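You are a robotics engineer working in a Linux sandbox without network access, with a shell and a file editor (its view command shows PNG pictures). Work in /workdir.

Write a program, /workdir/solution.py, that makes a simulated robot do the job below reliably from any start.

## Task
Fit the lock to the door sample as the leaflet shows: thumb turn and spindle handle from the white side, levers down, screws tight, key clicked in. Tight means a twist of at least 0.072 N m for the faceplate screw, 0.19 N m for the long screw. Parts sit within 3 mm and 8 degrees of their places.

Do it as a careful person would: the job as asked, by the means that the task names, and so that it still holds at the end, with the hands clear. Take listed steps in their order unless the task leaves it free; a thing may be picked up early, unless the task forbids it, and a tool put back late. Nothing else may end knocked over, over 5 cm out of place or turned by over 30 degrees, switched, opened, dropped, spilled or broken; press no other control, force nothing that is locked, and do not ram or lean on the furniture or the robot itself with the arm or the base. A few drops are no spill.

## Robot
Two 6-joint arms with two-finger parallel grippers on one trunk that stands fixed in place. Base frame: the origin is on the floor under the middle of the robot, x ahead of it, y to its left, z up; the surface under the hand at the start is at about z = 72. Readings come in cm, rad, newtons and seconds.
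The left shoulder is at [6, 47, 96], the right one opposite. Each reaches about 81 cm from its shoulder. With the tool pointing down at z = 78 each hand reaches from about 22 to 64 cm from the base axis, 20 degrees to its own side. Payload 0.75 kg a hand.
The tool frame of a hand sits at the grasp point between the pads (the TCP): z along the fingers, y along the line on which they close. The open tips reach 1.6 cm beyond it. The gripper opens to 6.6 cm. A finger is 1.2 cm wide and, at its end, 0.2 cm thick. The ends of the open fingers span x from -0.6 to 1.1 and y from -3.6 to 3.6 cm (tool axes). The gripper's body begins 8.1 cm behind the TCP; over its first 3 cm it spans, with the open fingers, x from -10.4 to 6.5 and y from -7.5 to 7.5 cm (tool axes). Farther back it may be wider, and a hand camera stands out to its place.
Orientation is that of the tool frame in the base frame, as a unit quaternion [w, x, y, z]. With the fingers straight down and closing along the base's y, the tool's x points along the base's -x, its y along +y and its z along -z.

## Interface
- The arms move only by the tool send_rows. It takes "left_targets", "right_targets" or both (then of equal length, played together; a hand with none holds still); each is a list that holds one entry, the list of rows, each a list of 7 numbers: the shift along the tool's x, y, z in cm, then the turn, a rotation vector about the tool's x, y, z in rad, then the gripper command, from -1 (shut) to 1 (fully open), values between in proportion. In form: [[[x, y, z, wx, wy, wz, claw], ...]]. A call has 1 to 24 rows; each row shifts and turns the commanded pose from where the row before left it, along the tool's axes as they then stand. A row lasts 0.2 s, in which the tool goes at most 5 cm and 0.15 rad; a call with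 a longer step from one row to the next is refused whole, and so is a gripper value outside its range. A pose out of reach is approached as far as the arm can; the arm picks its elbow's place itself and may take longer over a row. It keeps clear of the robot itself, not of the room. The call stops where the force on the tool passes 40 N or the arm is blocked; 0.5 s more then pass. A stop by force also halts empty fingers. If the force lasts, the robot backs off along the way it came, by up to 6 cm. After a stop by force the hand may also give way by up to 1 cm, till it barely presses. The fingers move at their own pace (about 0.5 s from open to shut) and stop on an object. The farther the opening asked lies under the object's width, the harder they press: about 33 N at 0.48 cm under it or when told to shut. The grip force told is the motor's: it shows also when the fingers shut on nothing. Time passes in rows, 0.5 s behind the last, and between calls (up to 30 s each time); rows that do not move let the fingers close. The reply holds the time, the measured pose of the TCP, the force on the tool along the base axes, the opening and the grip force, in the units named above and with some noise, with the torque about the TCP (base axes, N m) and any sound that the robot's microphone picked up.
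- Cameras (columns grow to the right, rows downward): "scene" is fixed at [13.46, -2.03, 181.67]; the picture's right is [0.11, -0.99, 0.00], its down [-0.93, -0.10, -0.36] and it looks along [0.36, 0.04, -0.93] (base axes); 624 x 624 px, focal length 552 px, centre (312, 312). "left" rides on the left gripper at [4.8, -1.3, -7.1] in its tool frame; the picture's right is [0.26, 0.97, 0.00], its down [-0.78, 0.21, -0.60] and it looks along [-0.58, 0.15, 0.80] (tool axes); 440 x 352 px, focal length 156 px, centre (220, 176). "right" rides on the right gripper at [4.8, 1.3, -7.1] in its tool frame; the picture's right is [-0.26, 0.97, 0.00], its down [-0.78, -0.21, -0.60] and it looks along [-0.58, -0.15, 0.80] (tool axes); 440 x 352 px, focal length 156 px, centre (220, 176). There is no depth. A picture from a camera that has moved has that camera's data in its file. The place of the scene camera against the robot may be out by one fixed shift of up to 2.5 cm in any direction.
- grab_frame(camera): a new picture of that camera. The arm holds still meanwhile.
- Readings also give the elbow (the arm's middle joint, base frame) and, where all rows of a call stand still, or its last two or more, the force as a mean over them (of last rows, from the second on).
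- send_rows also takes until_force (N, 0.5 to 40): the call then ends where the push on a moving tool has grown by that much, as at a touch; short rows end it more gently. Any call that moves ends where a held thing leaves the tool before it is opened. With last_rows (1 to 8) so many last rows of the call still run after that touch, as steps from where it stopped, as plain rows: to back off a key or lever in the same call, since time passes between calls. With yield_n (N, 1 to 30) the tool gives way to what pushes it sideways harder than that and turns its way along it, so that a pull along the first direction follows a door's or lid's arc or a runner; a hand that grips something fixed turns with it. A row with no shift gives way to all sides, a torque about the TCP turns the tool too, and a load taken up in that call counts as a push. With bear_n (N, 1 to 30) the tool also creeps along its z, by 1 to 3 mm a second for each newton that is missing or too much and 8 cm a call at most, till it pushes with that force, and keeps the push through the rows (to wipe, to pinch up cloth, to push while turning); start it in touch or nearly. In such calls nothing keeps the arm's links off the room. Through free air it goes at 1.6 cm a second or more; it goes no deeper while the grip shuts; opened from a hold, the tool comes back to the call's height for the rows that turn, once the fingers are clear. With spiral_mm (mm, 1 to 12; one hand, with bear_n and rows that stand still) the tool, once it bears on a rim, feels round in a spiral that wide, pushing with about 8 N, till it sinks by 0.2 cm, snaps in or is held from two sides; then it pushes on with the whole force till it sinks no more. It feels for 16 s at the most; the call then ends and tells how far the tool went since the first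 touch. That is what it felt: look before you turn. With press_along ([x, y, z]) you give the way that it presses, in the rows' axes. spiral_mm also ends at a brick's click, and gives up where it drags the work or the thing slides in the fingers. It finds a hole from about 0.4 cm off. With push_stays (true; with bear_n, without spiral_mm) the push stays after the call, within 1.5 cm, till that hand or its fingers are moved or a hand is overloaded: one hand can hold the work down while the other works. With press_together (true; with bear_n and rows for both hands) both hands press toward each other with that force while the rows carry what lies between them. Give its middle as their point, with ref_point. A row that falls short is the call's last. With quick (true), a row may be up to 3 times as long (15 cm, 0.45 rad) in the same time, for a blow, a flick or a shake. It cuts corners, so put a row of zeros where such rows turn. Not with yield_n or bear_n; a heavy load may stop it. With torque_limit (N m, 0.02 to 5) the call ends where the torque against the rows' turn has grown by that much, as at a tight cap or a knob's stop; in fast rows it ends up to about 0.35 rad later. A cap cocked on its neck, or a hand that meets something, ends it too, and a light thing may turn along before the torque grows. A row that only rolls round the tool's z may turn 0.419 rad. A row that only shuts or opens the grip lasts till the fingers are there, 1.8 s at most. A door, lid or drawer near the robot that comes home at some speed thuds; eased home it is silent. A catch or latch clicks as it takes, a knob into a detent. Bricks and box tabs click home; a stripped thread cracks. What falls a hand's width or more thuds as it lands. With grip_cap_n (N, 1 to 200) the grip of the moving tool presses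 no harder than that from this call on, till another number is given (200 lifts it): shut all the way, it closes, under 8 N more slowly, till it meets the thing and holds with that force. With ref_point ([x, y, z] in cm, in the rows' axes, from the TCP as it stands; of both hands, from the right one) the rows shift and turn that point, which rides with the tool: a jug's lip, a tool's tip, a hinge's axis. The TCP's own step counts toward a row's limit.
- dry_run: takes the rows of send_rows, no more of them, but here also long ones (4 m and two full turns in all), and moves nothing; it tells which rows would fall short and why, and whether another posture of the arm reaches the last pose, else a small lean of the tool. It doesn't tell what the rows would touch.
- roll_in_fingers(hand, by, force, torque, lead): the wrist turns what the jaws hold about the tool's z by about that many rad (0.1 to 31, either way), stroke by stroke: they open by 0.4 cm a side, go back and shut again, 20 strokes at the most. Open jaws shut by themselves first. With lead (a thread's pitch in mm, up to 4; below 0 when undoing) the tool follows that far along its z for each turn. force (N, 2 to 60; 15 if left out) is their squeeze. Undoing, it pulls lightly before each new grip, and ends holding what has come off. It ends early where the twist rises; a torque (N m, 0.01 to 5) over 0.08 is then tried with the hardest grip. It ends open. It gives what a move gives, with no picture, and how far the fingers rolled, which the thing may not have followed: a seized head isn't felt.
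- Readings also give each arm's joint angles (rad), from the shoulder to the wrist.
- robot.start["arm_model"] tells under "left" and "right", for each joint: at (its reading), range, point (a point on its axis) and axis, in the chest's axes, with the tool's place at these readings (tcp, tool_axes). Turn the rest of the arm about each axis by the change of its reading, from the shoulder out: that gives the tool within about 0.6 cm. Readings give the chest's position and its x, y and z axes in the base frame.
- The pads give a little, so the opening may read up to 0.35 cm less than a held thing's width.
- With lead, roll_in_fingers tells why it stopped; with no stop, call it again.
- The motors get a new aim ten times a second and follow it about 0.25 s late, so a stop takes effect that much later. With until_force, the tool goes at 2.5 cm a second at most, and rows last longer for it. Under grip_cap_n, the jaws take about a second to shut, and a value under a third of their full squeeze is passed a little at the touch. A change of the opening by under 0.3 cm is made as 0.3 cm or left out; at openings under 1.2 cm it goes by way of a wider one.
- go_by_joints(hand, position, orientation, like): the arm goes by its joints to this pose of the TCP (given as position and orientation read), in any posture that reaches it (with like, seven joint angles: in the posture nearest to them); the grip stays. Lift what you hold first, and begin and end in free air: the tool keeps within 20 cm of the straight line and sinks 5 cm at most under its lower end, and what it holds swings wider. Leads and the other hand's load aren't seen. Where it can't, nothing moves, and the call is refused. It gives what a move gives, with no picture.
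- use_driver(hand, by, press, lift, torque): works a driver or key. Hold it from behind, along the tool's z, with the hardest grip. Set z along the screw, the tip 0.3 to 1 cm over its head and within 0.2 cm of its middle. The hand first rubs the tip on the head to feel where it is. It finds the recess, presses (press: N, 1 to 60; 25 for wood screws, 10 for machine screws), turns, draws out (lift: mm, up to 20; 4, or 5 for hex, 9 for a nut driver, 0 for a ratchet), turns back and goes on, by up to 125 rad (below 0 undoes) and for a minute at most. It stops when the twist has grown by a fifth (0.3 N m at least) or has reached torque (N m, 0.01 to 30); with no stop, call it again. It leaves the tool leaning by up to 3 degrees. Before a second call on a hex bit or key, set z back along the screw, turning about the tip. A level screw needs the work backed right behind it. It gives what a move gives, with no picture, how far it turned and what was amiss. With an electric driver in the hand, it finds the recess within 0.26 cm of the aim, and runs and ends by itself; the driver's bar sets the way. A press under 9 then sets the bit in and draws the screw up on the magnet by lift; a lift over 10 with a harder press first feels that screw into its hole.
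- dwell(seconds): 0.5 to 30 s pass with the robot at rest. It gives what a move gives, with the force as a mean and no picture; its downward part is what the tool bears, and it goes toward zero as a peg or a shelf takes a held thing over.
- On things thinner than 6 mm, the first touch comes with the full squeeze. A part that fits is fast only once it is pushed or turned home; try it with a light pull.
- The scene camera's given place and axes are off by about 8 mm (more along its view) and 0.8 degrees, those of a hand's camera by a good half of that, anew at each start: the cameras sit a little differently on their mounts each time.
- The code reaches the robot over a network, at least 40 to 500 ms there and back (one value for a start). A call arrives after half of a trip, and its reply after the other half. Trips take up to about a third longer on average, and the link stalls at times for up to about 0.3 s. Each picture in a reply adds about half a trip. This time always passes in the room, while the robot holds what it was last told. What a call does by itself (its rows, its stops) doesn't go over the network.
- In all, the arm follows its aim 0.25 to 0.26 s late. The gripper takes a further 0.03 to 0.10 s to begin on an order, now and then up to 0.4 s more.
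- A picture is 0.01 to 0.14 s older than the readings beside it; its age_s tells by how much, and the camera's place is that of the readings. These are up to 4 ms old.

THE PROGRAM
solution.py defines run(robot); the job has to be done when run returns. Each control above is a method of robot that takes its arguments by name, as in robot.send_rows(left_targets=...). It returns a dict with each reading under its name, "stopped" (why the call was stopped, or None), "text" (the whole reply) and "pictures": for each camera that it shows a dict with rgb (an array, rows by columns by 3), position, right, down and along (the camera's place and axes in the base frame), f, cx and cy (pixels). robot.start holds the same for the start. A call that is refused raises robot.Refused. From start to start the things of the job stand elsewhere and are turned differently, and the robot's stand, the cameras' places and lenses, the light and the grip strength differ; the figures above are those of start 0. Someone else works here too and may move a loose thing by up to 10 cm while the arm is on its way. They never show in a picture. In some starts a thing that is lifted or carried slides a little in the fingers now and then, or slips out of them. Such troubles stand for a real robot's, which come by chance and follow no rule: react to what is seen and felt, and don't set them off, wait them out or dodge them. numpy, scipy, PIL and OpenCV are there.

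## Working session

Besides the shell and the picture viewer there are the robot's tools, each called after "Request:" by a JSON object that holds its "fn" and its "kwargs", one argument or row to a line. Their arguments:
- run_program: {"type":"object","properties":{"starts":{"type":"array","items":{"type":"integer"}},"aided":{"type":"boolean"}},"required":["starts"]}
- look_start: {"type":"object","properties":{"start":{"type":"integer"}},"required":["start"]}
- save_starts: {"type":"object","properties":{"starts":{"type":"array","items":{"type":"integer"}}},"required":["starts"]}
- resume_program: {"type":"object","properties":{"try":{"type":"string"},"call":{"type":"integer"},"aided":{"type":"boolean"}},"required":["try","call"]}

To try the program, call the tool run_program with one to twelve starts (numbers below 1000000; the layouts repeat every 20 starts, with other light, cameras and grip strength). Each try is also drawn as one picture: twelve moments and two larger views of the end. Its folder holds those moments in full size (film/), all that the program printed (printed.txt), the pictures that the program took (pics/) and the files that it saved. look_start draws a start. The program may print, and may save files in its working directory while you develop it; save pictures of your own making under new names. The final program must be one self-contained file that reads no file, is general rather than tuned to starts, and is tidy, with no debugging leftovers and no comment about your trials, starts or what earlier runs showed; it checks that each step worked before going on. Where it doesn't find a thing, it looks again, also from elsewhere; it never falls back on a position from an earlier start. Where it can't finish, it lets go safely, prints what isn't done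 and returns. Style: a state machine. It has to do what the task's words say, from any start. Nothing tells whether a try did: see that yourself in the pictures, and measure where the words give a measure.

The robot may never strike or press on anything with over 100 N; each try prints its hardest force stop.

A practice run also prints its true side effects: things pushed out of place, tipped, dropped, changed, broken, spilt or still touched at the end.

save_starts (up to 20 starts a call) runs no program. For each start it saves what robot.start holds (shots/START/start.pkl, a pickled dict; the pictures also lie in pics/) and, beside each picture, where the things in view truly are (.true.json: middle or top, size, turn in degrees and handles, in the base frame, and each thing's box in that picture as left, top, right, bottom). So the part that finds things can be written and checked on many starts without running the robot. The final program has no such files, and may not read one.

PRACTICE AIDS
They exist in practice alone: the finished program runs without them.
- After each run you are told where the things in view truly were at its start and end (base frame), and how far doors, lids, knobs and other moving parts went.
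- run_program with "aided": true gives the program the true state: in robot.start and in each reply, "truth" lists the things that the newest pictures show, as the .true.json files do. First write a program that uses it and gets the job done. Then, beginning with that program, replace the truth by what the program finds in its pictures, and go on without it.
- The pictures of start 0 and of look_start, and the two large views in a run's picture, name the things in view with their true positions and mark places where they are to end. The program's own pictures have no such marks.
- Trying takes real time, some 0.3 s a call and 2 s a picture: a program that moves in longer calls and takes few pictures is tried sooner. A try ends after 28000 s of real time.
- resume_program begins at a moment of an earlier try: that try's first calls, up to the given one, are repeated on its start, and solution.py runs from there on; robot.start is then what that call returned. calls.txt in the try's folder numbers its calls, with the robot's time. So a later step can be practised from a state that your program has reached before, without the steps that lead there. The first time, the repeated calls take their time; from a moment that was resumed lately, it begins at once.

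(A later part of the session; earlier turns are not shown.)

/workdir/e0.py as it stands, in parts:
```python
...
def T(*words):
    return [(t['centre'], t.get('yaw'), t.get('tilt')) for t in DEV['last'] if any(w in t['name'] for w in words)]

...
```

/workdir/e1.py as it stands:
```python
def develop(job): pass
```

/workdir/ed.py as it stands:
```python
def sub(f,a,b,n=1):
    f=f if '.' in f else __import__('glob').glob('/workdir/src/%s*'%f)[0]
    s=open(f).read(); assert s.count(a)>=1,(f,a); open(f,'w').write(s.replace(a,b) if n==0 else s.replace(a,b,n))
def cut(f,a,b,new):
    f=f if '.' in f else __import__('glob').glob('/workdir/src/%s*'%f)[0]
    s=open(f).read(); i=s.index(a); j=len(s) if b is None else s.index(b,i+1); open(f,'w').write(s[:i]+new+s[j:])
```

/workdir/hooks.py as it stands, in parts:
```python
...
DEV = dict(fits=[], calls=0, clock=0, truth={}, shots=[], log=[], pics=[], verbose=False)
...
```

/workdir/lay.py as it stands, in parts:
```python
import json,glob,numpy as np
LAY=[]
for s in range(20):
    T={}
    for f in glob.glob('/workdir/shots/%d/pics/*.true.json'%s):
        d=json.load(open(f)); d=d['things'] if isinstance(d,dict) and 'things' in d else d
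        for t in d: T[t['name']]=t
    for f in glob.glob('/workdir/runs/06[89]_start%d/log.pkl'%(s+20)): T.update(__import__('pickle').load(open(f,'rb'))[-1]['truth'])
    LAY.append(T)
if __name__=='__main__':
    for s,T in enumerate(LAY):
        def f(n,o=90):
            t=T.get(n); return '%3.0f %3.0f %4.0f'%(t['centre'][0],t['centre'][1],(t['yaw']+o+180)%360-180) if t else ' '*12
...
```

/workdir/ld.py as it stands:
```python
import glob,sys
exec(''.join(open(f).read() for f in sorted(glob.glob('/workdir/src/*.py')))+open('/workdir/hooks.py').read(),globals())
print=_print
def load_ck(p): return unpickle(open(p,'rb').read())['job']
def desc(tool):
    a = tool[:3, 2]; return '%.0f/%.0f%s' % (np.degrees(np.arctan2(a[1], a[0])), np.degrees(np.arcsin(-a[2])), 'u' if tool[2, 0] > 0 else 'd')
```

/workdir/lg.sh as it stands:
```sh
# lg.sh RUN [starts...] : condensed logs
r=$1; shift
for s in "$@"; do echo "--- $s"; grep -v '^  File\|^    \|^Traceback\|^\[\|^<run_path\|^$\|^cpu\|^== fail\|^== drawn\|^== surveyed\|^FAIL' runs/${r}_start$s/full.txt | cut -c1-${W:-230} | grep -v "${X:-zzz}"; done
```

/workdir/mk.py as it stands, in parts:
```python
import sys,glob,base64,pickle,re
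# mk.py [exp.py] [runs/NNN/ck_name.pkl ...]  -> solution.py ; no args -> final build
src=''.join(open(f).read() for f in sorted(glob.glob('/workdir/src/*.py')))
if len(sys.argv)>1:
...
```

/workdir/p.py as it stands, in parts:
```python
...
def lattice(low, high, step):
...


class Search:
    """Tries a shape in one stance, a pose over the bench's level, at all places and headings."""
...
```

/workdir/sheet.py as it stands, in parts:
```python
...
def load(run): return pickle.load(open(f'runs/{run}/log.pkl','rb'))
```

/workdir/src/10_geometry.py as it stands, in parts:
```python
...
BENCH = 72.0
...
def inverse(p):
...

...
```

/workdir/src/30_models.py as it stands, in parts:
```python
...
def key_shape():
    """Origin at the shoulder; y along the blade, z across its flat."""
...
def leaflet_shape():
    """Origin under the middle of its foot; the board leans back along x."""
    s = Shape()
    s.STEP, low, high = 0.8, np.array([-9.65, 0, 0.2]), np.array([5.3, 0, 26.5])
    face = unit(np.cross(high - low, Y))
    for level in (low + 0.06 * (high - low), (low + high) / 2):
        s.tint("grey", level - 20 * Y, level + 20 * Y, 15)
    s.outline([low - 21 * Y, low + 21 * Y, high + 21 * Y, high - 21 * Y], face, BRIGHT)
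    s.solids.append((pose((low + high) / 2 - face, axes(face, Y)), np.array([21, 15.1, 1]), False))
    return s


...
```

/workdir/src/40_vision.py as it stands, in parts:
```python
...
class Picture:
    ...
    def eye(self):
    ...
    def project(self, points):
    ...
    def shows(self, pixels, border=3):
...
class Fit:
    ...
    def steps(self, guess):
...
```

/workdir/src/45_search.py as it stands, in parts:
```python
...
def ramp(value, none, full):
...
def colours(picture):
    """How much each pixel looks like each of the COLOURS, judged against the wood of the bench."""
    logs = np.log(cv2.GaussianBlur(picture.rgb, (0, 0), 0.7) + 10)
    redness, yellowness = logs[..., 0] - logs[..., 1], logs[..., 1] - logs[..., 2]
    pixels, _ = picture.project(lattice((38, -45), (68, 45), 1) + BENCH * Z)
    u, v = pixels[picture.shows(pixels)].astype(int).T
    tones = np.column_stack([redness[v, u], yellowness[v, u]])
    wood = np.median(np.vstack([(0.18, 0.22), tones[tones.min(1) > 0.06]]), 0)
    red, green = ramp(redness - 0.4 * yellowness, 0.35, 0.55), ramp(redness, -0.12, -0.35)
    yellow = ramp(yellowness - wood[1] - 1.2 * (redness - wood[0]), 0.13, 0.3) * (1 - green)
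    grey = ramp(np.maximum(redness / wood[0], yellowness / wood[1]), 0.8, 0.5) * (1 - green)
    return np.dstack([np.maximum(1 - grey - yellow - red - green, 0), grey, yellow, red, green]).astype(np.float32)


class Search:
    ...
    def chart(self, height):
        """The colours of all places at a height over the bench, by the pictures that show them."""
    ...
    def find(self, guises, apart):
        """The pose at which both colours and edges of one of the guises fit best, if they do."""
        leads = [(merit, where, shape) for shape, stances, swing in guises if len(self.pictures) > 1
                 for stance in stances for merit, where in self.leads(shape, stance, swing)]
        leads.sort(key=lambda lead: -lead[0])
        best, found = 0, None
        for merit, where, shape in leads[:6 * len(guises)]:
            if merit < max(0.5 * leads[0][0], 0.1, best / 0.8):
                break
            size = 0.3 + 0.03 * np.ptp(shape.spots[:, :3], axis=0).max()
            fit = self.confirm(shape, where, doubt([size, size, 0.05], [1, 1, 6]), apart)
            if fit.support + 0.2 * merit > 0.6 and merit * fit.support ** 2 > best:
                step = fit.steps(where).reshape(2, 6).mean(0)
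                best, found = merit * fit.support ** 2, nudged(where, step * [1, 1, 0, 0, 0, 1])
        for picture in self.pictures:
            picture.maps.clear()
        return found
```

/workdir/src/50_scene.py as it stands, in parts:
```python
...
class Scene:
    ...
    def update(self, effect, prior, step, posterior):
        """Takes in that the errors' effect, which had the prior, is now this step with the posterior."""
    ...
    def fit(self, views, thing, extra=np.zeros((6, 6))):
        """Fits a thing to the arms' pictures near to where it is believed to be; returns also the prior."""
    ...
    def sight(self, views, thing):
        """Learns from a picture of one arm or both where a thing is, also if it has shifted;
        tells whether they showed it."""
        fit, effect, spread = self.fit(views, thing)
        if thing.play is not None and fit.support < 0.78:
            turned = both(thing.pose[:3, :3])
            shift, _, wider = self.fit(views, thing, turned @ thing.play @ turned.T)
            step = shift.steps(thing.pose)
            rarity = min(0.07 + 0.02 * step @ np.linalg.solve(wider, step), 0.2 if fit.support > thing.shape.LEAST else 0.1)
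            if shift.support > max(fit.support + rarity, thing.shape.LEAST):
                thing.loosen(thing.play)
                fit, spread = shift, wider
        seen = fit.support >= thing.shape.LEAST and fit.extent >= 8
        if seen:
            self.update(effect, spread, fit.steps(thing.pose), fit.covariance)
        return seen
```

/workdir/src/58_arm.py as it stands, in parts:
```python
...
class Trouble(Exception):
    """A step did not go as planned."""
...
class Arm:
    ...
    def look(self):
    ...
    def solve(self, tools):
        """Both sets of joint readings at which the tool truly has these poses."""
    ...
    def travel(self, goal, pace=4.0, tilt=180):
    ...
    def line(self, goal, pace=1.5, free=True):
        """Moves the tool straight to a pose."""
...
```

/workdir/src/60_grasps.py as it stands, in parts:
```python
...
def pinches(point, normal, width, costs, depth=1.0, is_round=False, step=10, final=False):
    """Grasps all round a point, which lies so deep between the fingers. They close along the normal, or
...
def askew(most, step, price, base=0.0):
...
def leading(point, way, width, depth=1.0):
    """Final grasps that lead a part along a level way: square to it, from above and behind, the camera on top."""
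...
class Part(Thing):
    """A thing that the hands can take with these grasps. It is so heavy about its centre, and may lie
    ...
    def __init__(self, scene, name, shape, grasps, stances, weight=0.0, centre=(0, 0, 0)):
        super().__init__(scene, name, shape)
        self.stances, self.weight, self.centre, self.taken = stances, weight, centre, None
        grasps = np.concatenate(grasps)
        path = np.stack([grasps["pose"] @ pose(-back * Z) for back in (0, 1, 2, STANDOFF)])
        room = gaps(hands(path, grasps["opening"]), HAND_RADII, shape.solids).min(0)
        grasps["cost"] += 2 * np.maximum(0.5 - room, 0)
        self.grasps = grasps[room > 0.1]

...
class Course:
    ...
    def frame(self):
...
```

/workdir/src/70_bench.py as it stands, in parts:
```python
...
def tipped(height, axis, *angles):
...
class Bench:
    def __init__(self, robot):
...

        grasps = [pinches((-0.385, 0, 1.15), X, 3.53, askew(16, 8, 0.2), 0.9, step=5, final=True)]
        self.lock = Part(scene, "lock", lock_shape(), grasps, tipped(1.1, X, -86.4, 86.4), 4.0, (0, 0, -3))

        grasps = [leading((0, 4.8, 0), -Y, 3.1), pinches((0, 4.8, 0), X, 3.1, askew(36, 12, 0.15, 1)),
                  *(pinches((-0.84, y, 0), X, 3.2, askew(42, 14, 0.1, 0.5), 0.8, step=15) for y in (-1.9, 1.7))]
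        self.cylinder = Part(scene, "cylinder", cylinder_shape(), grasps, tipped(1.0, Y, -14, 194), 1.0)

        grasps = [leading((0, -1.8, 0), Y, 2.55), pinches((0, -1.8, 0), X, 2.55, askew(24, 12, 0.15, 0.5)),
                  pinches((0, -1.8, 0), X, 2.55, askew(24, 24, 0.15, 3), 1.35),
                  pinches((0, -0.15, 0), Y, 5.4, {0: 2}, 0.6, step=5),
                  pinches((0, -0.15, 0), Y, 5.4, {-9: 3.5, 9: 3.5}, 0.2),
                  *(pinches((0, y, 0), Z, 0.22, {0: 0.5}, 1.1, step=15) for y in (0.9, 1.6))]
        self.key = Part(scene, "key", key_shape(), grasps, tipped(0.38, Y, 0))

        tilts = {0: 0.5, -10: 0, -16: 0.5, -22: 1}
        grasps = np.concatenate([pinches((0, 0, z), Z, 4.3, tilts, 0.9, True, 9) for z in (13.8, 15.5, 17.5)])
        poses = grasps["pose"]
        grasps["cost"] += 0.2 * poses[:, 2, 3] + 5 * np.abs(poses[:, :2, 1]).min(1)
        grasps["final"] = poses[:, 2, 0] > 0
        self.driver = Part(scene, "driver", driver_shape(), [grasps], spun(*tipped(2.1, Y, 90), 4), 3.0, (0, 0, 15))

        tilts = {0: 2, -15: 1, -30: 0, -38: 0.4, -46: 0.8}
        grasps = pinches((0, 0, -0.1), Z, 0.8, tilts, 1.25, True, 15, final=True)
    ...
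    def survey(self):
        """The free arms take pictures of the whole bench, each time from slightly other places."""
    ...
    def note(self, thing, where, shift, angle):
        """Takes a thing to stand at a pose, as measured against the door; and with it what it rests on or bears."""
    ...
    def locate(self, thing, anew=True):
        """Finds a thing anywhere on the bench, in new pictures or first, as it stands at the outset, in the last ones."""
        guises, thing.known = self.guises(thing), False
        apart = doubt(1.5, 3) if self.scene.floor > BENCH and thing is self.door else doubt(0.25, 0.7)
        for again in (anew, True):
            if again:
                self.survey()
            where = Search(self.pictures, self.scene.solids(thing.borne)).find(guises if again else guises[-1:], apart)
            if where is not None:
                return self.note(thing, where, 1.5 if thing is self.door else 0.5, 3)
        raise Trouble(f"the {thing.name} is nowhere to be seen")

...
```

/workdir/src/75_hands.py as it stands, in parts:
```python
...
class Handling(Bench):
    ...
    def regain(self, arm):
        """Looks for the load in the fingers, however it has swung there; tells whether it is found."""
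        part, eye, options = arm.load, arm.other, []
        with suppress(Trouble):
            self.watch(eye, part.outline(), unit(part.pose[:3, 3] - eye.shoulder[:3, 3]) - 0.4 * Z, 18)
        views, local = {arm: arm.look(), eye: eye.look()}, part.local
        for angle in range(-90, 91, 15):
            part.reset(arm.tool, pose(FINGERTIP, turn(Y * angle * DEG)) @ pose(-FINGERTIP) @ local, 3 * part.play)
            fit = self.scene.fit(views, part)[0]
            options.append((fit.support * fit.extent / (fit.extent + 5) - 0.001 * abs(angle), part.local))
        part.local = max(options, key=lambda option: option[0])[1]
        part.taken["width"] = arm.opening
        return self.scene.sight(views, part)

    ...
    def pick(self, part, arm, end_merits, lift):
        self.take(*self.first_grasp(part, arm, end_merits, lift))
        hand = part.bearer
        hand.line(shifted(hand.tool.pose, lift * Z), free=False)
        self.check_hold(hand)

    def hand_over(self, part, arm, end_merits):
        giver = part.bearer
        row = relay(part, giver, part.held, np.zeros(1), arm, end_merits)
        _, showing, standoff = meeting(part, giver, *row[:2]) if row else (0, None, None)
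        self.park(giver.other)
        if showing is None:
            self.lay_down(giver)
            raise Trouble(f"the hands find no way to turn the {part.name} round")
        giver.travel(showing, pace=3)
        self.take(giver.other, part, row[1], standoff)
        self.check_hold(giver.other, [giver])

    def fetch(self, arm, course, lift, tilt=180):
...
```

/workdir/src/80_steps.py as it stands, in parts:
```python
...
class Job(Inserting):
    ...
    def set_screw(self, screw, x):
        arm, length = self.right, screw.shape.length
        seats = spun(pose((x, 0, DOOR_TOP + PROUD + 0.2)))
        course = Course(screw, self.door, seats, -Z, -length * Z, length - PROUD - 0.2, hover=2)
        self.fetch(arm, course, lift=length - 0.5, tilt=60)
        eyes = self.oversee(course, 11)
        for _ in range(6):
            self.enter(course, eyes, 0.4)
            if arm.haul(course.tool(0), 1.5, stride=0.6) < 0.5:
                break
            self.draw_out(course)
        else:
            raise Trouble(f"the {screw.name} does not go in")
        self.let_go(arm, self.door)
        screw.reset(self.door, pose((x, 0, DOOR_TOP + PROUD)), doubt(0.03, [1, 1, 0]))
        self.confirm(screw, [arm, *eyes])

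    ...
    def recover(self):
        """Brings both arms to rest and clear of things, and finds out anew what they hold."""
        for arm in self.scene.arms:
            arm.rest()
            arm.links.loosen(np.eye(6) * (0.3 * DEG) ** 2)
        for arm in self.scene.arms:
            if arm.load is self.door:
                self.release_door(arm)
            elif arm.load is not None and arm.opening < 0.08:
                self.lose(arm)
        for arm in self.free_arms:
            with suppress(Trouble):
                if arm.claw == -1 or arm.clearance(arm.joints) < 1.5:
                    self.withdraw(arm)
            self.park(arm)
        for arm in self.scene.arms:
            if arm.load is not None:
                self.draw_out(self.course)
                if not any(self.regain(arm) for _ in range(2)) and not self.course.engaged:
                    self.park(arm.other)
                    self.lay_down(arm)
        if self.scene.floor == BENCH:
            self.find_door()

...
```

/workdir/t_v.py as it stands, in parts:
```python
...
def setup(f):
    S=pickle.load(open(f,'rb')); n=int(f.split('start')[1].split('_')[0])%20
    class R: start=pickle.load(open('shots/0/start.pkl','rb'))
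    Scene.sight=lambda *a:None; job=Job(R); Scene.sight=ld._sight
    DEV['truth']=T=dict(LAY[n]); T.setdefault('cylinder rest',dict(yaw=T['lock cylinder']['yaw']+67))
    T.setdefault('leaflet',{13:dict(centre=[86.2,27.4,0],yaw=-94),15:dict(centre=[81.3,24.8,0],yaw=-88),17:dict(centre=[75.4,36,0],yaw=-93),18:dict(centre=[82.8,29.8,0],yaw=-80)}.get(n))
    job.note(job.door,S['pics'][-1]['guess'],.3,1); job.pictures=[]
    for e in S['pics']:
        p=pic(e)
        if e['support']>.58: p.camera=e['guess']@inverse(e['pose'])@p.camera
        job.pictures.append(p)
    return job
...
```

```bash
cd /workdir && grep -n "LEAST" src/20* && python3 - <<'E'
from ed import *
cut('45','''    logs = np.log(cv2.GaussianBlur(picture.rgb''','''    return np.dstack([np.maximum(1 - grey''','''    tones = -np.diff(np.log(cv2.GaussianBlur(picture.rgb, (0, 0), 0.7) + 10))
    pixels, _ = picture.project(lattice((34, 20), (66, 46), 1) * [1, np.sign(picture.eye[1]), 1] + BENCH * Z)
    u, v = pixels[picture.shows(pixels)].astype(int).T
    redness, yellowness = np.moveaxis(tones - np.median(np.vstack([(0.18, 0.22), tones[v, u]]), 0), 2, 0)
    red, green = ramp(redness - 0.4 * yellowness, 0.27, 0.47), ramp(redness, -0.29, -0.52)
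    yellow = ramp(yellowness - 1.2 * redness, 0.13, 0.3) * (1 - green)
    grey = ramp(np.maximum(redness / 0.15, yellowness / 0.21), -0.2, -0.5) * (1 - green)
''')
E
python3 t_v.py old/sv_*_0.pkl old/sv_092_start124_[12].pkl
```

```text
15:    LEAST = 0.5     # the share of its edges that a picture must show
092:124_0 |lea 52,90/0,0  |dri 72,83/76,46  |loc 37,79/31,56  |cyl 90,65/0,0  |key 86,86/0,0  |spi 83,66/62,51  |soc 99,50/68,38  |sta 63,80/55,39  15s
092:125_0 |lea 51,93/0,0  |dri 70,62/51,37  |loc 82,79/0,0  |cyl 105,78/0,0  |key 84,78/0,0  |spi 81,71/56,52  |soc 100,53/68,39  |sta 66,68/48,44  14s
092:131_0 |lea 51,89/51,68  |dri 71,80/61,56  |loc 71,79/0,0  |cyl 102,69/0,0  |key 86,85/0,0  |spi 70,65/59,44  |soc 99,51/68,42  |sta 74,83/0,0  12s
092:133_0 |lea 58,95/0,0  |dri 78,82/66,55  |loc 68,81/0,0  |cyl 99,70/0,0  |key 88,87/0,0  |spi 75,64/57,45  |soc 99,47/75,40  |sta 80,83/0,0  11s
092:134_0 |lea 47,87/0,0  |dri 66,77/58,47  |loc 44,68/34,57  |cyl 89,54/0,0  |key 93,83/0,0  |spi 71,57/44,48  |soc 97,55/75,35  |sta 85,83/0,0  15s
092:135_0 |lea 49,82/45,62  |dri 70,82/64,49  |loc 41,73/37,62  |cyl 88,59/0,0  |key 92,71/0,0  |spi 63,54/54,40  |soc 100,49/74,35  |sta 87,84/0,0  17sTraceback (most recent call last):
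  File "/workdir/t_v.py", line 40, in <module>
    g=max([(m*f.support**2,m,f.support) for m,f in F if good(f.poses[0])],default=(0,0,0)); b=max([(m*f.support**2,m,f.support) for m,f in F if not good(f.poses[0])],default=(0,0,0))
                                                        ~~~~^^^^^^^^^^^^
  File "/workdir/t_v.py", line 39, in <lambda>
    good=lambda w:err(w,name)[0]<2.5+2*(name=='leaflet') and err(w,name)[1]<20
                  ~~~^^^^^^^^
  File "/workdir/t_v.py", line 25, in err
    d=difference(w,true_pose(NAMES[name])); return np.linalg.norm(d[:3]),np.degrees(np.linalg.norm(d[3:]))
                   ~~~~~~~~~^^^^^^^^^^^^^
  File "<string>", line 2706, in true_pose
KeyError: 'electric cross screwdriver'
```

```bash
cd /workdir && for s in 137 131; do X="heard: click" W=200 bash lg.sh 092 $s | sed -n '/== KEY/,$p' | head -50; done
```

```text
== KEY  call 616  t=1343.2  cpu 94
 took r key w2.43 56/52d q[ 0.3  1.1  0.9  0.6  0.7 -1.7]
  fit267 c628 r key 0.82/29 [0.23 0.18 0.47 | 2.4 11.2 -9.6] chi 2.6 SHIFT(0.43)
  fit268 c635 lr key 0.47/49 [-0.52 0.04 -0.05 | -7.4 -6.2 11.8] chi 2.6 SHIFT(0.27) UNSEEN
 TROUBLE c635 the key is not where it was < clasp take hand_over fetch fit_level fit_key
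Could not click the key in: the key is not where it was
  fit270 c641 rl key 0.65/53 [2.10 1.57 0.52 | 3.4 -14.6 -1.4] chi 5.6
 regain True
  fit273 c652 lr key 0.45/34 [1.21 -0.22 -0.11 | 0.5 -5.9 4.2] chi 2.8 SHIFT(0.38) UNSEEN
 TROUBLE c652 the key is not where it was < clasp take hand_over fetch fit_level fit_key
Could not click the key in: the key is not where it was
 regain True
  fit278 c668 lr key 0.45/52 [-2.09 0.70 -0.26 | -2.3 3.9 -6.5] chi 4.3 UNSEEN
 TROUBLE c668 the key is not where it was < clasp take hand_over fetch fit_level fit_key
Could not click the key in: the key is not where it was
 regain True
  fit283 c685 lr key 0.22/16 [0.67 -0.28 0.11 | -4.0 -5.8 4.5] chi 1.3 UNSEEN
 TROUBLE c685 the key is not where it was < clasp take hand_over fetch fit_level fit_key
Could not click the key in: the key is not where it was
 regain True
  fit288 c702 lr key 0.45/68 [-0.28 0.37 -0.40 | 0.5 3.6 12.1] chi 2.5 SHIFT(0.33) UNSEEN
 TROUBLE c702 the key is not where it was < clasp take hand_over fetch fit_level fit_key
Could not click the key in: the key is not where it was
 regain True
  fit293 c721 lr key 0.56/68 [-1.08 0.76 0.21 | 1.2 -3.4 -1.1] chi 2.4 SHIFT(0.45)
  fit295 c724 lr key 0.55/55 [0.23 0.10 0.07 | 1.4 -4.7 2.5] chi 0.9 SHIFT(0.47) UNSEEN
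 TROUBLE c724 the key is not where it was < clasp take hand_over fetch fit_level fit_key
Could not click the key in: the key is not where it was
  fit297 c732 rl key 0.31/54 [0.02 -0.21 -0.00 | -7.6 -9.8 -12.0] chi 1.7 UNSEEN
 regain False
 regain True
  fit302 c747 lr key 0.31/62 [2.20 -0.50 0.07 | 0.0 -7.3 -1.5] chi 4.4 SHIFT(0.21) UNSEEN
 TROUBLE c747 the key is not where it was < clasp take hand_over fetch fit_level fit_key
Could not click the key in: the key is not where it was
  fit304 c754 rl key 0.47/45 [2.16 -0.60 0.77 | -18.2 -42.3 3.5] chi 6.2 SHIFT(0.38) UNSEEN
 regain False
  fit306 c757 rl key 0.64/23 [2.15 0.68 0.78 | -1.8 -21.4 -20.2] chi 6.0 SHIFT(0.56)
 regain True
  fit309 c772 r door sample 0.51/89 [1.63 0.84 2.66 | 2.6 -1.8 -0.6] chi 7.8 UNSEEN
 TROUBLE c772 the door sample is not where it was < clasp take shift_door return_door give_up
Not done: click the key in; slide the door sample back; take the hands clear
== END  call 774  t=1815.5  cpu 167
== KEY  call 599  t=1237.8  cpu 80
 TROUBLE c609 the fingers missed the key < clasp take pick fetch fit_level fit_key
Could not click the key in: the fingers missed the key
  fit265 c628 r key 0.20/108 [-0.02 0.48 0.16 | 0.2 -0.2 0.0] chi 3.3 UNSEEN
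  fit266 c630 r key 0.33/109 [-2.51 0.31 -0.16 | 0.0 0.1 -4.4] chi 2.9 SHIFT(0.17) UNSEEN
 noted key [ 66.5 -17.4  72.4] -2
  fit277 c657 r key 0.78/112 [-0.42 0.21 0.08 | 0.1 0.0 -15.7] chi 5.4
 TROUBLE c657 the hands find no way to take the key < first_grasp pick fetch fit_level fit_key
Could not click the key in: the hands find no way to take the key
  fit280 c673 r key 0.75/119 [-0.63 0.13 0.01 | 0.2 0.4 -0.5] chi 5.1
  fit281 c677 r key 0.75/73 [-1.41 0.38 -0.05 | -0.0 0.0 4.3] chi 1.8 SHIFT(0.24)
 TROUBLE c685 the fingers missed the key < clasp take pick fetch fit_level fit_key
Could not click the key in: the fingers missed the key
 took r key w2.40 67/58u q[0.3 1.1 0.9 0.6 0.8 1.9]
 enter [-0.29 -0.01 -0.28] [-0.01  0.02  0.66] 92/59u
 slide 1.65@1(0,0) 1.48@0(1,0) 1.45@1(1,0) 1.39@2(1,0) 1.37@3(0,0) 0.96@4(-1,-1) 0.19@3(-0,-1)
  [735] heard: snap
 press 0.06@2(0,-0)
  fit303 c738 rl cylinder 0.37/34 [-0.00 0.02 -0.00 | 0.1 0.0 -0.0] chi 0.7 UNSEEN
 seat [ 0.02 -0.   -0.08] []
 final [ 0.03  0.01 -0.12]
== DOOR_BACK  call 743  t=1559.5  cpu 93
 took r door sample w3.87 -1/40u q[ 1.1  0.6  1.4 -1.1  0.9 -1.4]
 hauling [2.1,2.1,-0.0]~3/F26 [1.8,1.8,-0.0]~3/F27 [1.5,1.4,-0.0]~3/F30 [1.1,1.0,-0.0]~3/F29 [0.7,0.5,-0.0]~4/F29 [0.1,0.1,-0.0]~4/F29 [0.1,0.1,-0.0]~4/F29
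 haul left 0.14
 noted door sample [51.  -1.5 72. ] -1
 shifted [2.36 2.55] -> [50.91 -1.53]
== CLEAR  call 775  t=1643.6  cpu 94
The lock is fitted.
== END  call 777  t=1646.4  cpu 94
```

```bash
cd /workdir && for s in 125 133 134 135; do X="heard: click" W=200 bash lg.sh 092 $s | sed -n '/== KEY/,/== DOOR_B/p' | head -50; done; cat fs.py; python3 fs.py 92_137 263-280
```

```text
== KEY  call 681  t=1131.1  cpu 98
 took r key w5.38 -3/55d q[ 0.6  1.2  0.7 -0.5  0.7  0.9]
  fit302 c702 lr key 0.64/75 [-0.03 -0.08 0.08 | -3.4 2.0 -0.5] chi 0.8 SHIFT(0.54)
 took l key w0.13 -120/3u q[0.6 0.7 1.1 1.5 1.5 0.6]
  fit306 c714 rl key 0.68/52 [-0.14 0.08 -0.24 | 6.8 -0.1 1.0] chi 1.3 SHIFT(0.58)
 took r key w2.41 102/31u q[0.5 0.3 1.7 1.1 1.1 0.3]
 enter [-0.26  0.04 -0.24] [-0.02  0.    0.67] 92/36u
 slide 1.59@0(1,0) 1.17@0(1,0) 0.80@0(1,0) 0.63@0(1,0) 0.43@1(1,0)
  [743] heard: snap
 press 0.42@2(1,0) 0.39@3(1,0) 0.25@5(1,0) 0.02@6(-0,-0)
  fit326 c746 rl cylinder 0.31/57 [-0.00 -0.01 0.00 | -0.0 -0.0 0.0] chi 0.4 UNSEEN
 seat [-0.01  0.    0.  ] []
 final [ 0.    0.03 -0.  ]
== DOOR_BACK  call 751  t=1238.4  cpu 108
== KEY  call 661  t=1312.8  cpu 99
 took r key w5.37 5/45d q[ 0.5  1.2  0.9 -0.7  0.5  0.9]
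 took l key w0.11 -106/-11u q[0.6 0.9 1.2 1.8 1.4 0.4]
 took r key w2.37 98/16u q[ 0.5  0.4  1.9  1.6  1.1 -0.3]
 enter [-0.14  0.01 -0.26] [-0.01  0.05  0.67] 91/30u
 slide 1.62@1(0,-0) 1.29@0(1,0) 0.90@0(1,-0) 0.60@0(1,0) 0.36@1(1,0)
  [727] heard: snap
 press 0.41@2(-0,-0) 0.20@3(-1,-0) -0.01@5(-0,0)
 seat [-0.04  0.05 -0.04] []
 final [-0.   -0.   -0.03]
== DOOR_BACK  call 735  t=1447.6  cpu 107
== KEY  call 684  t=1264.0  cpu 122
 took r key w5.39 36/49d q[ 0.5  1.1  0.9  0.3  0.4 -0.3]
 took l key w0.20 -110/13u q[0.7 0.7 1.1 1.5 1.2 0.9]
 took r key w2.39 92/30u q[0.7 0.5 1.6 1.3 0.8 0.5]
 enter [-0.3  -0.02 -0.32] [-0.08  0.01  0.65] 92/45u
 slide 1.63@1(0,0) 1.38@0(1,0) 1.13@1(1,0) 0.85@1(0,-0) 0.61@1(1,1) 0.41@2(0,0)
  [749] heard: snap
 press 0.32@2(0,0) 0.26@3(0,0) 0.16@5(0,0) -0.08@7(-1,-0)
  fit312 c752 rl cylinder 0.26/43 [0.00 0.01 -0.00 | 0.0 0.1 -0.0] chi 0.3 UNSEEN
 seat [-0.07  0.02  0.08] []
 final [-0.01 -0.    0.05]
== DOOR_BACK  call 757  t=1376.2  cpu 132
== KEY  call 721  t=1504.1  cpu 118
 took r key w2.46 19/67d q[ 0.5  1.1  0.9 -0.1  0.8 -0.3]
 took l key w0.14 -110/34u q[0.4 0.6 1.3 1.  1.3 0.3]
 took r key w2.40 106/40u q[0.8 0.8 0.9 0.8 1.1 2.6]
 enter [-0.3   0.07 -0.26] [-0.11  0.08  0.66] 92/30u
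 slide 1.63@1(0,0) 1.20@0(1,0) 0.76@0(1,0) 0.32@0(0,0)
  [787] heard: snap
 press 0.18@2(0,0) 0.08@3(0,0)
  fit329 c790 rl cylinder 0.30/45 [0.00 0.03 0.02 | -0.2 0.1 0.0] chi 1.2 UNSEEN
 seat [ 0.02  0.03 -0.05] []
 final [-0.02  0.01 -0.08]
== DOOR_BACK  call 795  t=1647.8  cpu 129
import sys,glob,cv2
from sheet import sheet
run=glob.glob('runs/%03d*'%int(sys.argv[1].split('_')[0])+('start'+sys.argv[1].split('_')[1] if '_' in sys.argv[1] else ''))[0]; ims=[]
for a in sys.argv[2:]:
    if a.replace('-','').isdigit():
        r=[int(x) for x in a.split('-')]; ims+=[run+'/fits/%03d.jpg'%i for i in range(r[0],r[-1]+1)]
    else: ims+=sorted(glob.glob(run+'/'+a))
sheet([cv2.imread(f)[:,:,::-1] for f in ims],min(3,len(ims)))
```

View /workdir/v/a.png

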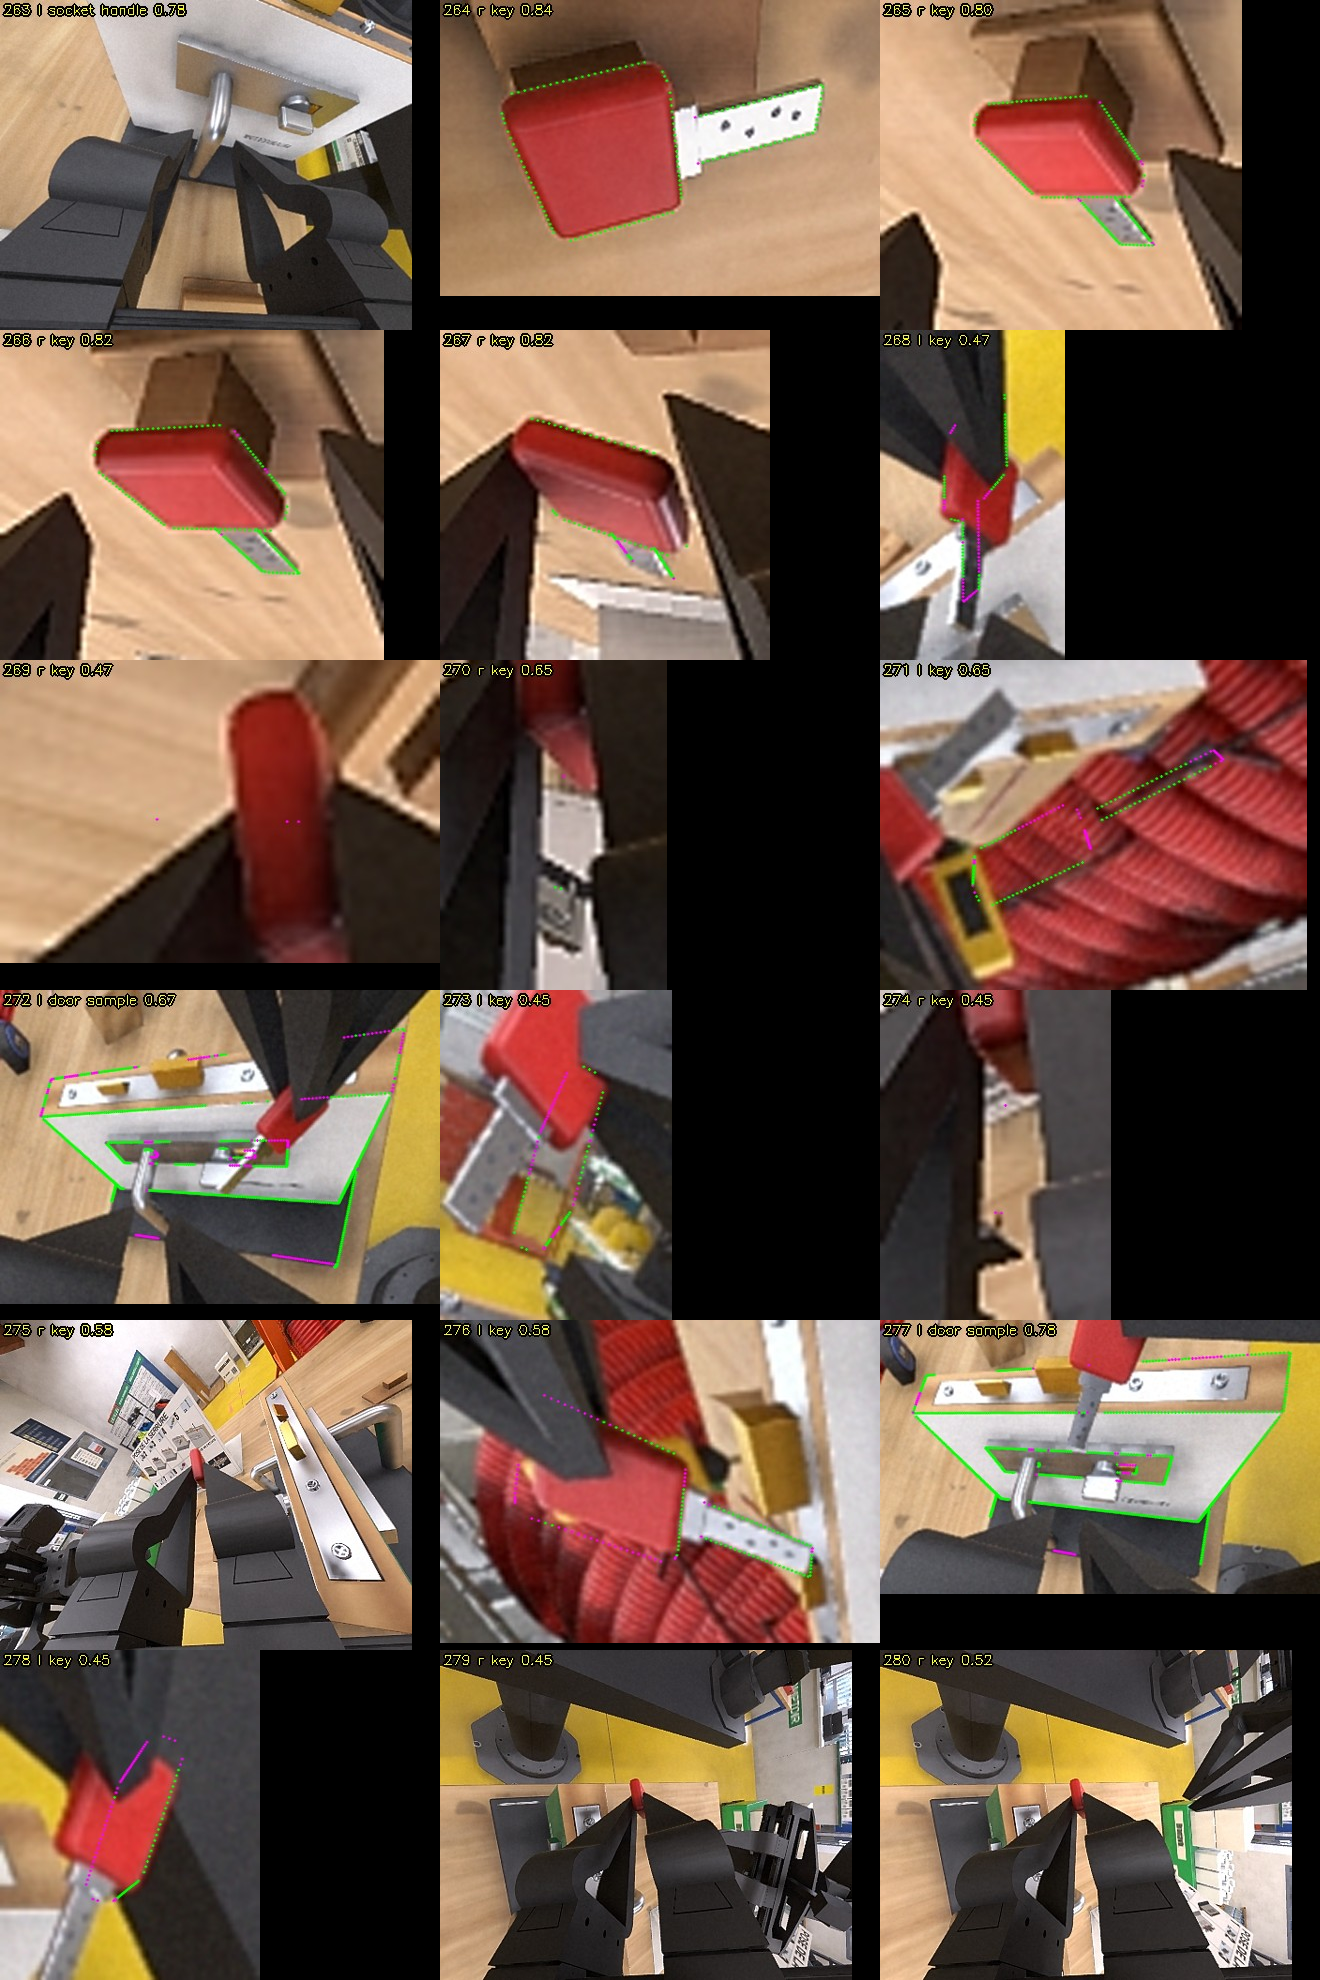

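```bash
cd /workdir && X="heard: click" W=200 bash lg.sh 092 137 | sed -n '/== DRIVE_LONG/,/== STOW_AG/p' | head -30;  for s in 135 134; do X="heard: click" W=260 bash lg.sh 092 $s | sed -n '/== SOCKET/,/== KEY/p' | head -40; done
```

```text
== DRIVE_LONG  call 360  t=765.7  cpu 51
  fit163 c367 r driver 0.47/82 [0.00 0.07 -0.03 | 0.0 -0.1 0.2] chi 0.8 UNSEEN
 TROUBLE c367 the driver is not where it was < clasp take pick fetch drive
Could not tighten the long screw: the driver is not where it was
 took r driver w4.17 32/8u q[0.1 0.8 1.6 2.5 0.8 0.5]
 enter [ 0.04 -0.12 -0.29] [ 0.01 -0.06  0.07] 0/11u
 press -0.11@2(-0,-0) -0.21@4(0,0) -0.36@7(0,-0) -0.52@10(0,-0) -0.71@13(-0,-0) -0.72@16(-0,0)
 press -0.72@16(-0,-0) -0.72@16(-0,-0)
 draw_bit -0.68@0(-2,-0) 0.38@0(-2,-4)
== STOW_AGAIN  call 419  t=917.8  cpu 63
== SOCKET  call 569  t=1196.9  cpu 99
 took r socket handle w1.81 -162/90u q[ 0.7  0.9  1.3 -0.   1.   0.9]
  [584] stopped in row 5 (right hand): the held thing left the tool; the commanded pose is now the measured one
 TROUBLE c585 stopped in row 5 (right hand): the held thing left the tool; the commanded pose is now the measured one < send follow line pick fetch fit_level fit_socket
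Could not snap the socket handle on: stopped in row 5 (right hand): the held thing left the tool; the commanded pose is now the measured one
 noted socket handle [42.1 -6.9 73. ] 169
 took r socket handle w1.81 16/90d q[ 0.7  0.9  1.3 -0.   1.   0.9]
 took l socket handle w1.57 -85/36u q[0.8 0.7 1.1 0.9 0.8 0.7]
 took r socket handle w1.70 50/7u q[ 1.1  0.4  1.7  0.4 -0.4  2.4]
  fit284 c678 rl spindle handle 0.73/42 [-0.00 0.04 -0.00 | 0.9 -0.1 -0.2] chi 0.5 SHIFT(0.64)
 enter [-0.21  0.02 -0.35] [-0.06  0.    0.68] 88/36u
 slide 0.62@1(-1,-0) 0.26@0(1,0)
 press 0.27@2(2,1) 0.22@4(0,1) 0.19@6(1,0) 0.14@8(0,-0) 0.12@10(-0,-0)
  [709] heard: snap
 squeezed [0.03 0.14 0.22]
  fit293 c713 r spindle handle 0.00/0 [0.00 0.00 0.00 | 0.0 0.0 0.0] chi 0.0 UNSEEN
  fit294 c713 r socket handle 0.72/54 [-0.01 -0.40 0.07 | -0.2 -0.5 -0.7] chi 1.6 SHIFT(0.40)
 seat [ 0.02  0.09 -0.12] []
 final [ 0.01  0.04 -0.31]
== KEY  call 721  t=1504.1  cpu 118
== SOCKET  call 563  t=1048.8  cpu 107
  fit234 c569 r socket handle 0.41/113 [0.07 -0.14 -0.03 | -0.1 -0.0 -0.1] chi 1.3 UNSEEN
 TROUBLE c569 the socket handle is not where it was < clasp take pick fetch fit_level fit_socket
Could not snap the socket handle on: the socket handle is not where it was
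 took r socket handle w1.80 -35/90d q[0.7 0.9 1.2 0.  1.  1.3]
 took l socket handle w1.57 -104/33u q[0.8 0.8 1.  1.1 1.  0.7]
 took r socket handle w1.69 95/22u q[0.8 0.5 1.3 1.2 0.9 1.5]
 enter [-0.03 -0.02 -0.26] [-0.01  0.16  0.28] 89/47u
  fit267 c643 rl spindle handle 0.69/45 [0.01 0.24 -0.01 | -0.0 0.1 1.4] chi 0.9 SHIFT(0.30)
 enter [-0.15  0.11 -0.34] [-0.1   0.06  0.61] 91/47u
 slide 0.60@1(-1,0) 0.37@0(-0,2)
 press 0.34@2(0,2) 0.34@4(-0,1) 0.36@6(-1,0) 0.33@8(-0,0) 0.34@10(-0,1)
  [672] heard: snap
 squeezed [-0.08  0.18 -0.17]
  fit276 c676 r spindle handle 0.00/0 [0.00 0.00 0.00 | 0.0 0.0 0.0] chi 0.0 UNSEEN
  fit277 c676 r socket handle 0.72/79 [0.05 -0.28 0.17 | 0.5 -0.2 -1.1] chi 1.1 SHIFT(0.51)
 seat [-0.01  0.08 -0.42] []
 final [-0.01  0.01 -0.16]
== KEY  call 684  t=1264.0  cpu 122
```

```bash
cd /workdir && python3 - <<'E'
from ed import *
sub('50','''        seen = fit.support >= thing.shape.LEAST and fit.extent >= 8
        if seen:
            self.update(effect, spread, fit.steps(thing.pose), fit.covariance)''','''        step = fit.steps(thing.pose)
        unmoved = thing.parent is None and step @ np.linalg.solve(spread, step) < 6
        seen = fit.support >= thing.shape.LEAST - 0.08 * unmoved and fit.extent >= 7
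        if seen:
            self.update(effect, spread, step, fit.covariance)''')
cut('70','''        grasps = [leading((0, -1.8, 0), Y, 2.55)''','''        tilts = {0: 0.5, -10: 0''','''        head, middle = (0, -1.8, 0), (0, -0.15, 0)
        grasps = [leading(head, Y, 2.55), pinches(head, Z, 0.74, askew(24, 24, 0.05, 4), step=15),
                  pinches(head, X, 2.55, {-24: 8, 24: 8, **askew(12, 12, 0.15, 0.5)}),
                  pinches(head, X, 2.55, {-24: 10, 24: 10, **askew(12, 12, 0.15, 3)}, 1.35),
                  pinches(middle, Y, 5.4, {0: 2}, 0.6, step=5), pinches(middle, Y, 5.4, {-9: 3.5, 9: 3.5}, 0.2),
                  pinches(middle, Y, 5.4, {0: 7}, 1.3),
                  *(pinches((0, y, 0), Z, 0.22, {0: 0.5}, 1.1, step=15) for y in (0.9, 1.6))]
        self.key = Part(scene, "key", key_shape(), grasps, tipped(0.38, Y, 0) + tipped(1.25, Y, 90))

''')
sub('75','''        views, local = {arm: arm.look(), eye: eye.look()}, part.local
''','''        views, local = {arm: arm.look(), eye: eye.look()}, part.local
        as_wide = part.grasps[np.abs(part.grasps["width"] - arm.opening) < 0.35]
        if not arm.holds and len(as_wide):
            part.taken = as_wide[np.trace(local[:3, :3] @ as_wide["pose"][:, :3, :3], axis1=1, axis2=2).argmax()]
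            local = inverse(part.taken["pose"])
''')
sub('75','however it has swung there;','however it has swung or rolled there;')
sub('75','''        giver.travel(showing, pace=3)
''','''        giver.travel(showing, pace=3)
        if not giver.holds:
            raise Trouble(f"the {part.name} has slipped")
''')
sub('75','''        hand = part.bearer
        hand.line(''','''        hand, part.mishaps = part.bearer, 0
        hand.line(''')
sub('60','''        self.stances, self.weight, self.centre, self.taken = stances, weight, centre, None
''','''        self.stances, self.weight, self.centre = stances, weight, centre
        self.taken, self.mishaps = None, 0      # the last grasp, and the troubles since it was picked up
''')
sub('80','''                if not any(self.regain(arm) for _ in range(2)) and not self.course.engaged:
''','''                arm.load.mishaps += 1
                is_found = any(self.regain(arm) for _ in range(2))
                is_awkward = arm.load.mishaps > 2 and arm.load.weight < 2
                if (is_awkward or not is_found) and not self.course.engaged:
''')
sub('70','''        self.survey()
        for thing in (self.leaflet, self.driver, self.lock, self.cylinder, self.key, self.spindle, self.socket, self.stand):
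            if not thing.known:
                self.locate(thing, anew=False)
''','''        for frame in self.scene.frames:
            if isinstance(frame, Thing):
                frame.known = frame is self.door
        self.survey()
        for thing in (self.leaflet, self.driver, self.lock, self.cylinder, self.key, self.spindle, self.socket, self.stand):
            self.locate(thing, anew=False)
''')
sub('45','if fit.support + 0.2 * merit > 0.6 and','if fit.support + 0.2 * merit > max(0.6, shape.LEAST + 0.1) and')
sub('30','''    s.STEP, low, high = 0.8, np.array([-9.65, 0, 0.2]), np.array([5.3, 0, 26.5])''','''    s.STEP, s.LEAST = 0.8, 0.65
    low, high = np.array([-9.65, 0, 0.2]), np.array([5.3, 0, 26.5])''')
sub('t_v.py',"    job.note(job.door,","    T.setdefault('electric cross screwdriver',dict(centre=[69.9,-32.9,0],yaw=-70))\n    job.note(job.door,")
E
cat > t_e.py <<'E'
from t_v import *
for f in sys.argv[1:]:
    job=setup(f); S=Search(job.pictures,[]); w=S.chart(0)[0][60:-60,60:-60]
    S.PLACES=lattice((10,-70),(110,70),.5); ims=[]
    for p in (job.pictures[1],job.pictures[6]):
        px=p.project(S.PLACES+BENCH*Z)[0].astype(np.float32); ims.append(cv2.remap(p.rgb,px,None,1)*p.shows(px)[...,None])
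    im=np.hstack([ims[1][:,:140],ims[0][:,140:]]).astype(np.uint8)[:,:,::-1].copy(); im[::20,::4]=0; im[::4,::20]=0
    DEV.setdefault('ims',[]).append(im)
cv2.imwrite('v/a.png',np.hstack(DEV['ims']))
E
python3 t_e.py old/sv_092_start1{24,31,33,37}_0.pkl; python3 t_v.py old/sv_092_start137_0.pkl old/sv_092_start124_[1-4].pkl
```

```text
Traceback (most recent call last):
  File "/workdir/t_v.py", line 41, in <module>
    g=max([(m*f.support**2,m,f.support) for m,f in F if good(f.poses[0])],default=(0,0,0)); b=max([(m*f.support**2,m,f.support) for m,f in F if not good(f.poses[0])],default=(0,0,0))
                                                        ~~~~^^^^^^^^^^^^
  File "/workdir/t_v.py", line 40, in <lambda>
    good=lambda w:err(w,name)[0]<2.5+2*(name=='leaflet') and err(w,name)[1]<20
                  ~~~^^^^^^^^
  File "/workdir/t_v.py", line 26, in err
    d=difference(w,true_pose(NAMES[name])); return np.linalg.norm(d[:3]),np.degrees(np.linalg.norm(d[3:]))
                   ~~~~~~~~~^^^^^^^^^^^^^
  File "<string>", line 2723, in true_pose
KeyError: 'screw stand'
```

View /workdir/v/a.png

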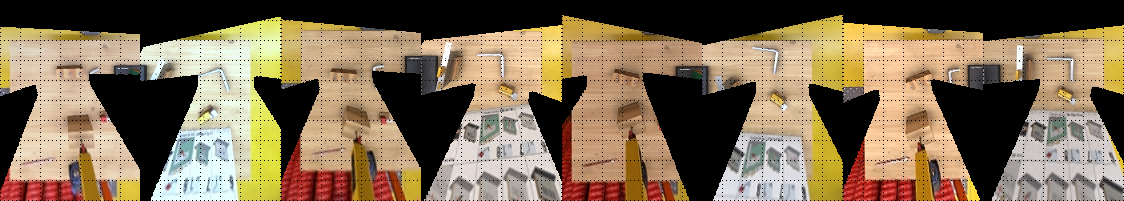

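```bash
cd /workdir && grep -n "BENCH" src/10* && python3 - <<'E'
from ed import *
sub('45','''        for _ in range(6):
            k, i, j''','''        merits *= self.PLACES[..., 0] > BENCH_EDGE
        for _ in range(6):
            k, i, j''')
sub('t_v.py',"    job.note(job.door,","    T.setdefault('screw stand',dict(centre=[48.8,-32.5,0],yaw=-70))\n    job.note(job.door,")
E
sed -n 1,45p src/10*
```

```text
25:BENCH = 72.0
"""Fits a mortise lock to a door sample with two arms.

The hand cameras fit edge models of the things, from which one Kalman filter learns both where the
things are and how far the arms' readings are off. A state machine, at the end of the file, goes
through the steps of the leaflet; each step checks its result, and trouble leads to a new attempt.
"""
import re
from contextlib import contextmanager, suppress
from enum import Enum
from functools import cached_property

import cv2
import numpy as np
from scipy.sparse.csgraph import dijkstra
from scipy.spatial.distance import cdist
from scipy.spatial.transform import Rotation
from scipy.special import erfcx

# ----------------------------------------------------------------------------
# Geometry. Lengths are in cm, poses are 4 x 4 matrices.
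# ----------------------------------------------------------------------------

X, Y, Z = np.eye(3)
DEG = np.pi / 180
BENCH = 72.0
RANDOM = np.random.default_rng(0)


def unit(v):
    v = np.asarray(v, float)
    return v / np.maximum(np.linalg.norm(v, axis=-1, keepdims=True), 1e-9)


def turn(vector):
    """The rotation matrix of a rotation vector."""
    return cv2.Rodrigues(np.array(vector, float))[0]


def turn_vector(matrix):
    return Rotation.from_matrix(matrix).as_rotvec()


def flat(v):
    return np.multiply(v, [1, 1, 0])
```

```bash
cd /workdir && python3 - <<'E'
from ed import *
sub('10','BENCH = 72.0\n','BENCH, BENCH_EDGE = 72.0, 31.0      # the z of its top, and the x at which it begins\n')
E
python3 t_v.py old/sv_092_start137_0.pkl old/sv_092_start124_[1-3].pkl; python3 t_k2.py 092_start1{25,31,33,34,35,37} | grep -v "^   " | cut -c1-110
python3 mk.py e1.py; df -h . | tail -1
```

```text
092:137_0 |lea 58,87/0,0  |dri 77,85/75,52  |loc 73,83/0,0  |cyl 101,73/0,0  |key 91,87/0,0  |spi 73,63/56,47  |soc 100,55/66,41  |sta 70,90/0,0  12s
092:124_1 |lea 54,89/0,0  |dri 75,76/64,48  |loc 48,78/0,0  |cyl 96,68/0,0  |key 86,86/0,0  |spi 85,63/62,49  |soc 99,46/68,36  |sta 68,80/60,33  14s
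092:124_2 |lea 50,94/0,0  |dri 75,77/75,45  |loc 43,77/36,50  |cyl 97,65/0,0  |key 86,86/0,0  |spi 85,66/51,48  |soc 99,49/68,37  |sta 68,80/0,0  16s
092:124_3 |lea 51,89/0,0  |dri 77,83/75,44  |loc 45,76/0,0  |cyl 96,67/55,34  |key 84,85/0,0  |spi 84,65/61,46  |soc 98,50/68,37  |sta 68,80/55,34  13s
092_start125 at [ 0.29 -0.15 -0.41] z [ 0.57  0.   -0.82] y [0. 1. 0.] w5.40 tip in hand [0.35 2.75 0.6 ] back
092_start131 at [ 0.35 -0.15 -0.35] z [ 0.71  0.   -0.71] y [0. 1. 0.] w5.40 tip in hand [0.35 2.75 0.6 ] back
092_start133 at [ 0.35 -0.15 -0.35] z [ 0.71  0.   -0.71] y [0. 1. 0.] w5.40 tip in hand [0.35 2.75 0.6 ] back
092_start134 at [ 0.32 -0.15 -0.38] z [ 0.64  0.   -0.77] y [0. 1. 0.] w5.40 tip in hand [0.35 2.75 0.6 ] back
092_start135 at [ 0.02 -1.77 -0.09] z [ 0.21  0.33 -0.92] y [-0.98  0.07 -0.2 ] w2.55 tip in hand [-3.78  0.31
092_start137 at [ 0.35 -0.15 -0.35] z [ 0.71  0.   -0.71] y [0. 1. 0.] w5.40 tip in hand [0.35 2.75 0.6 ] back
/dev/vda        252G  6.3G   75G   8% /
```

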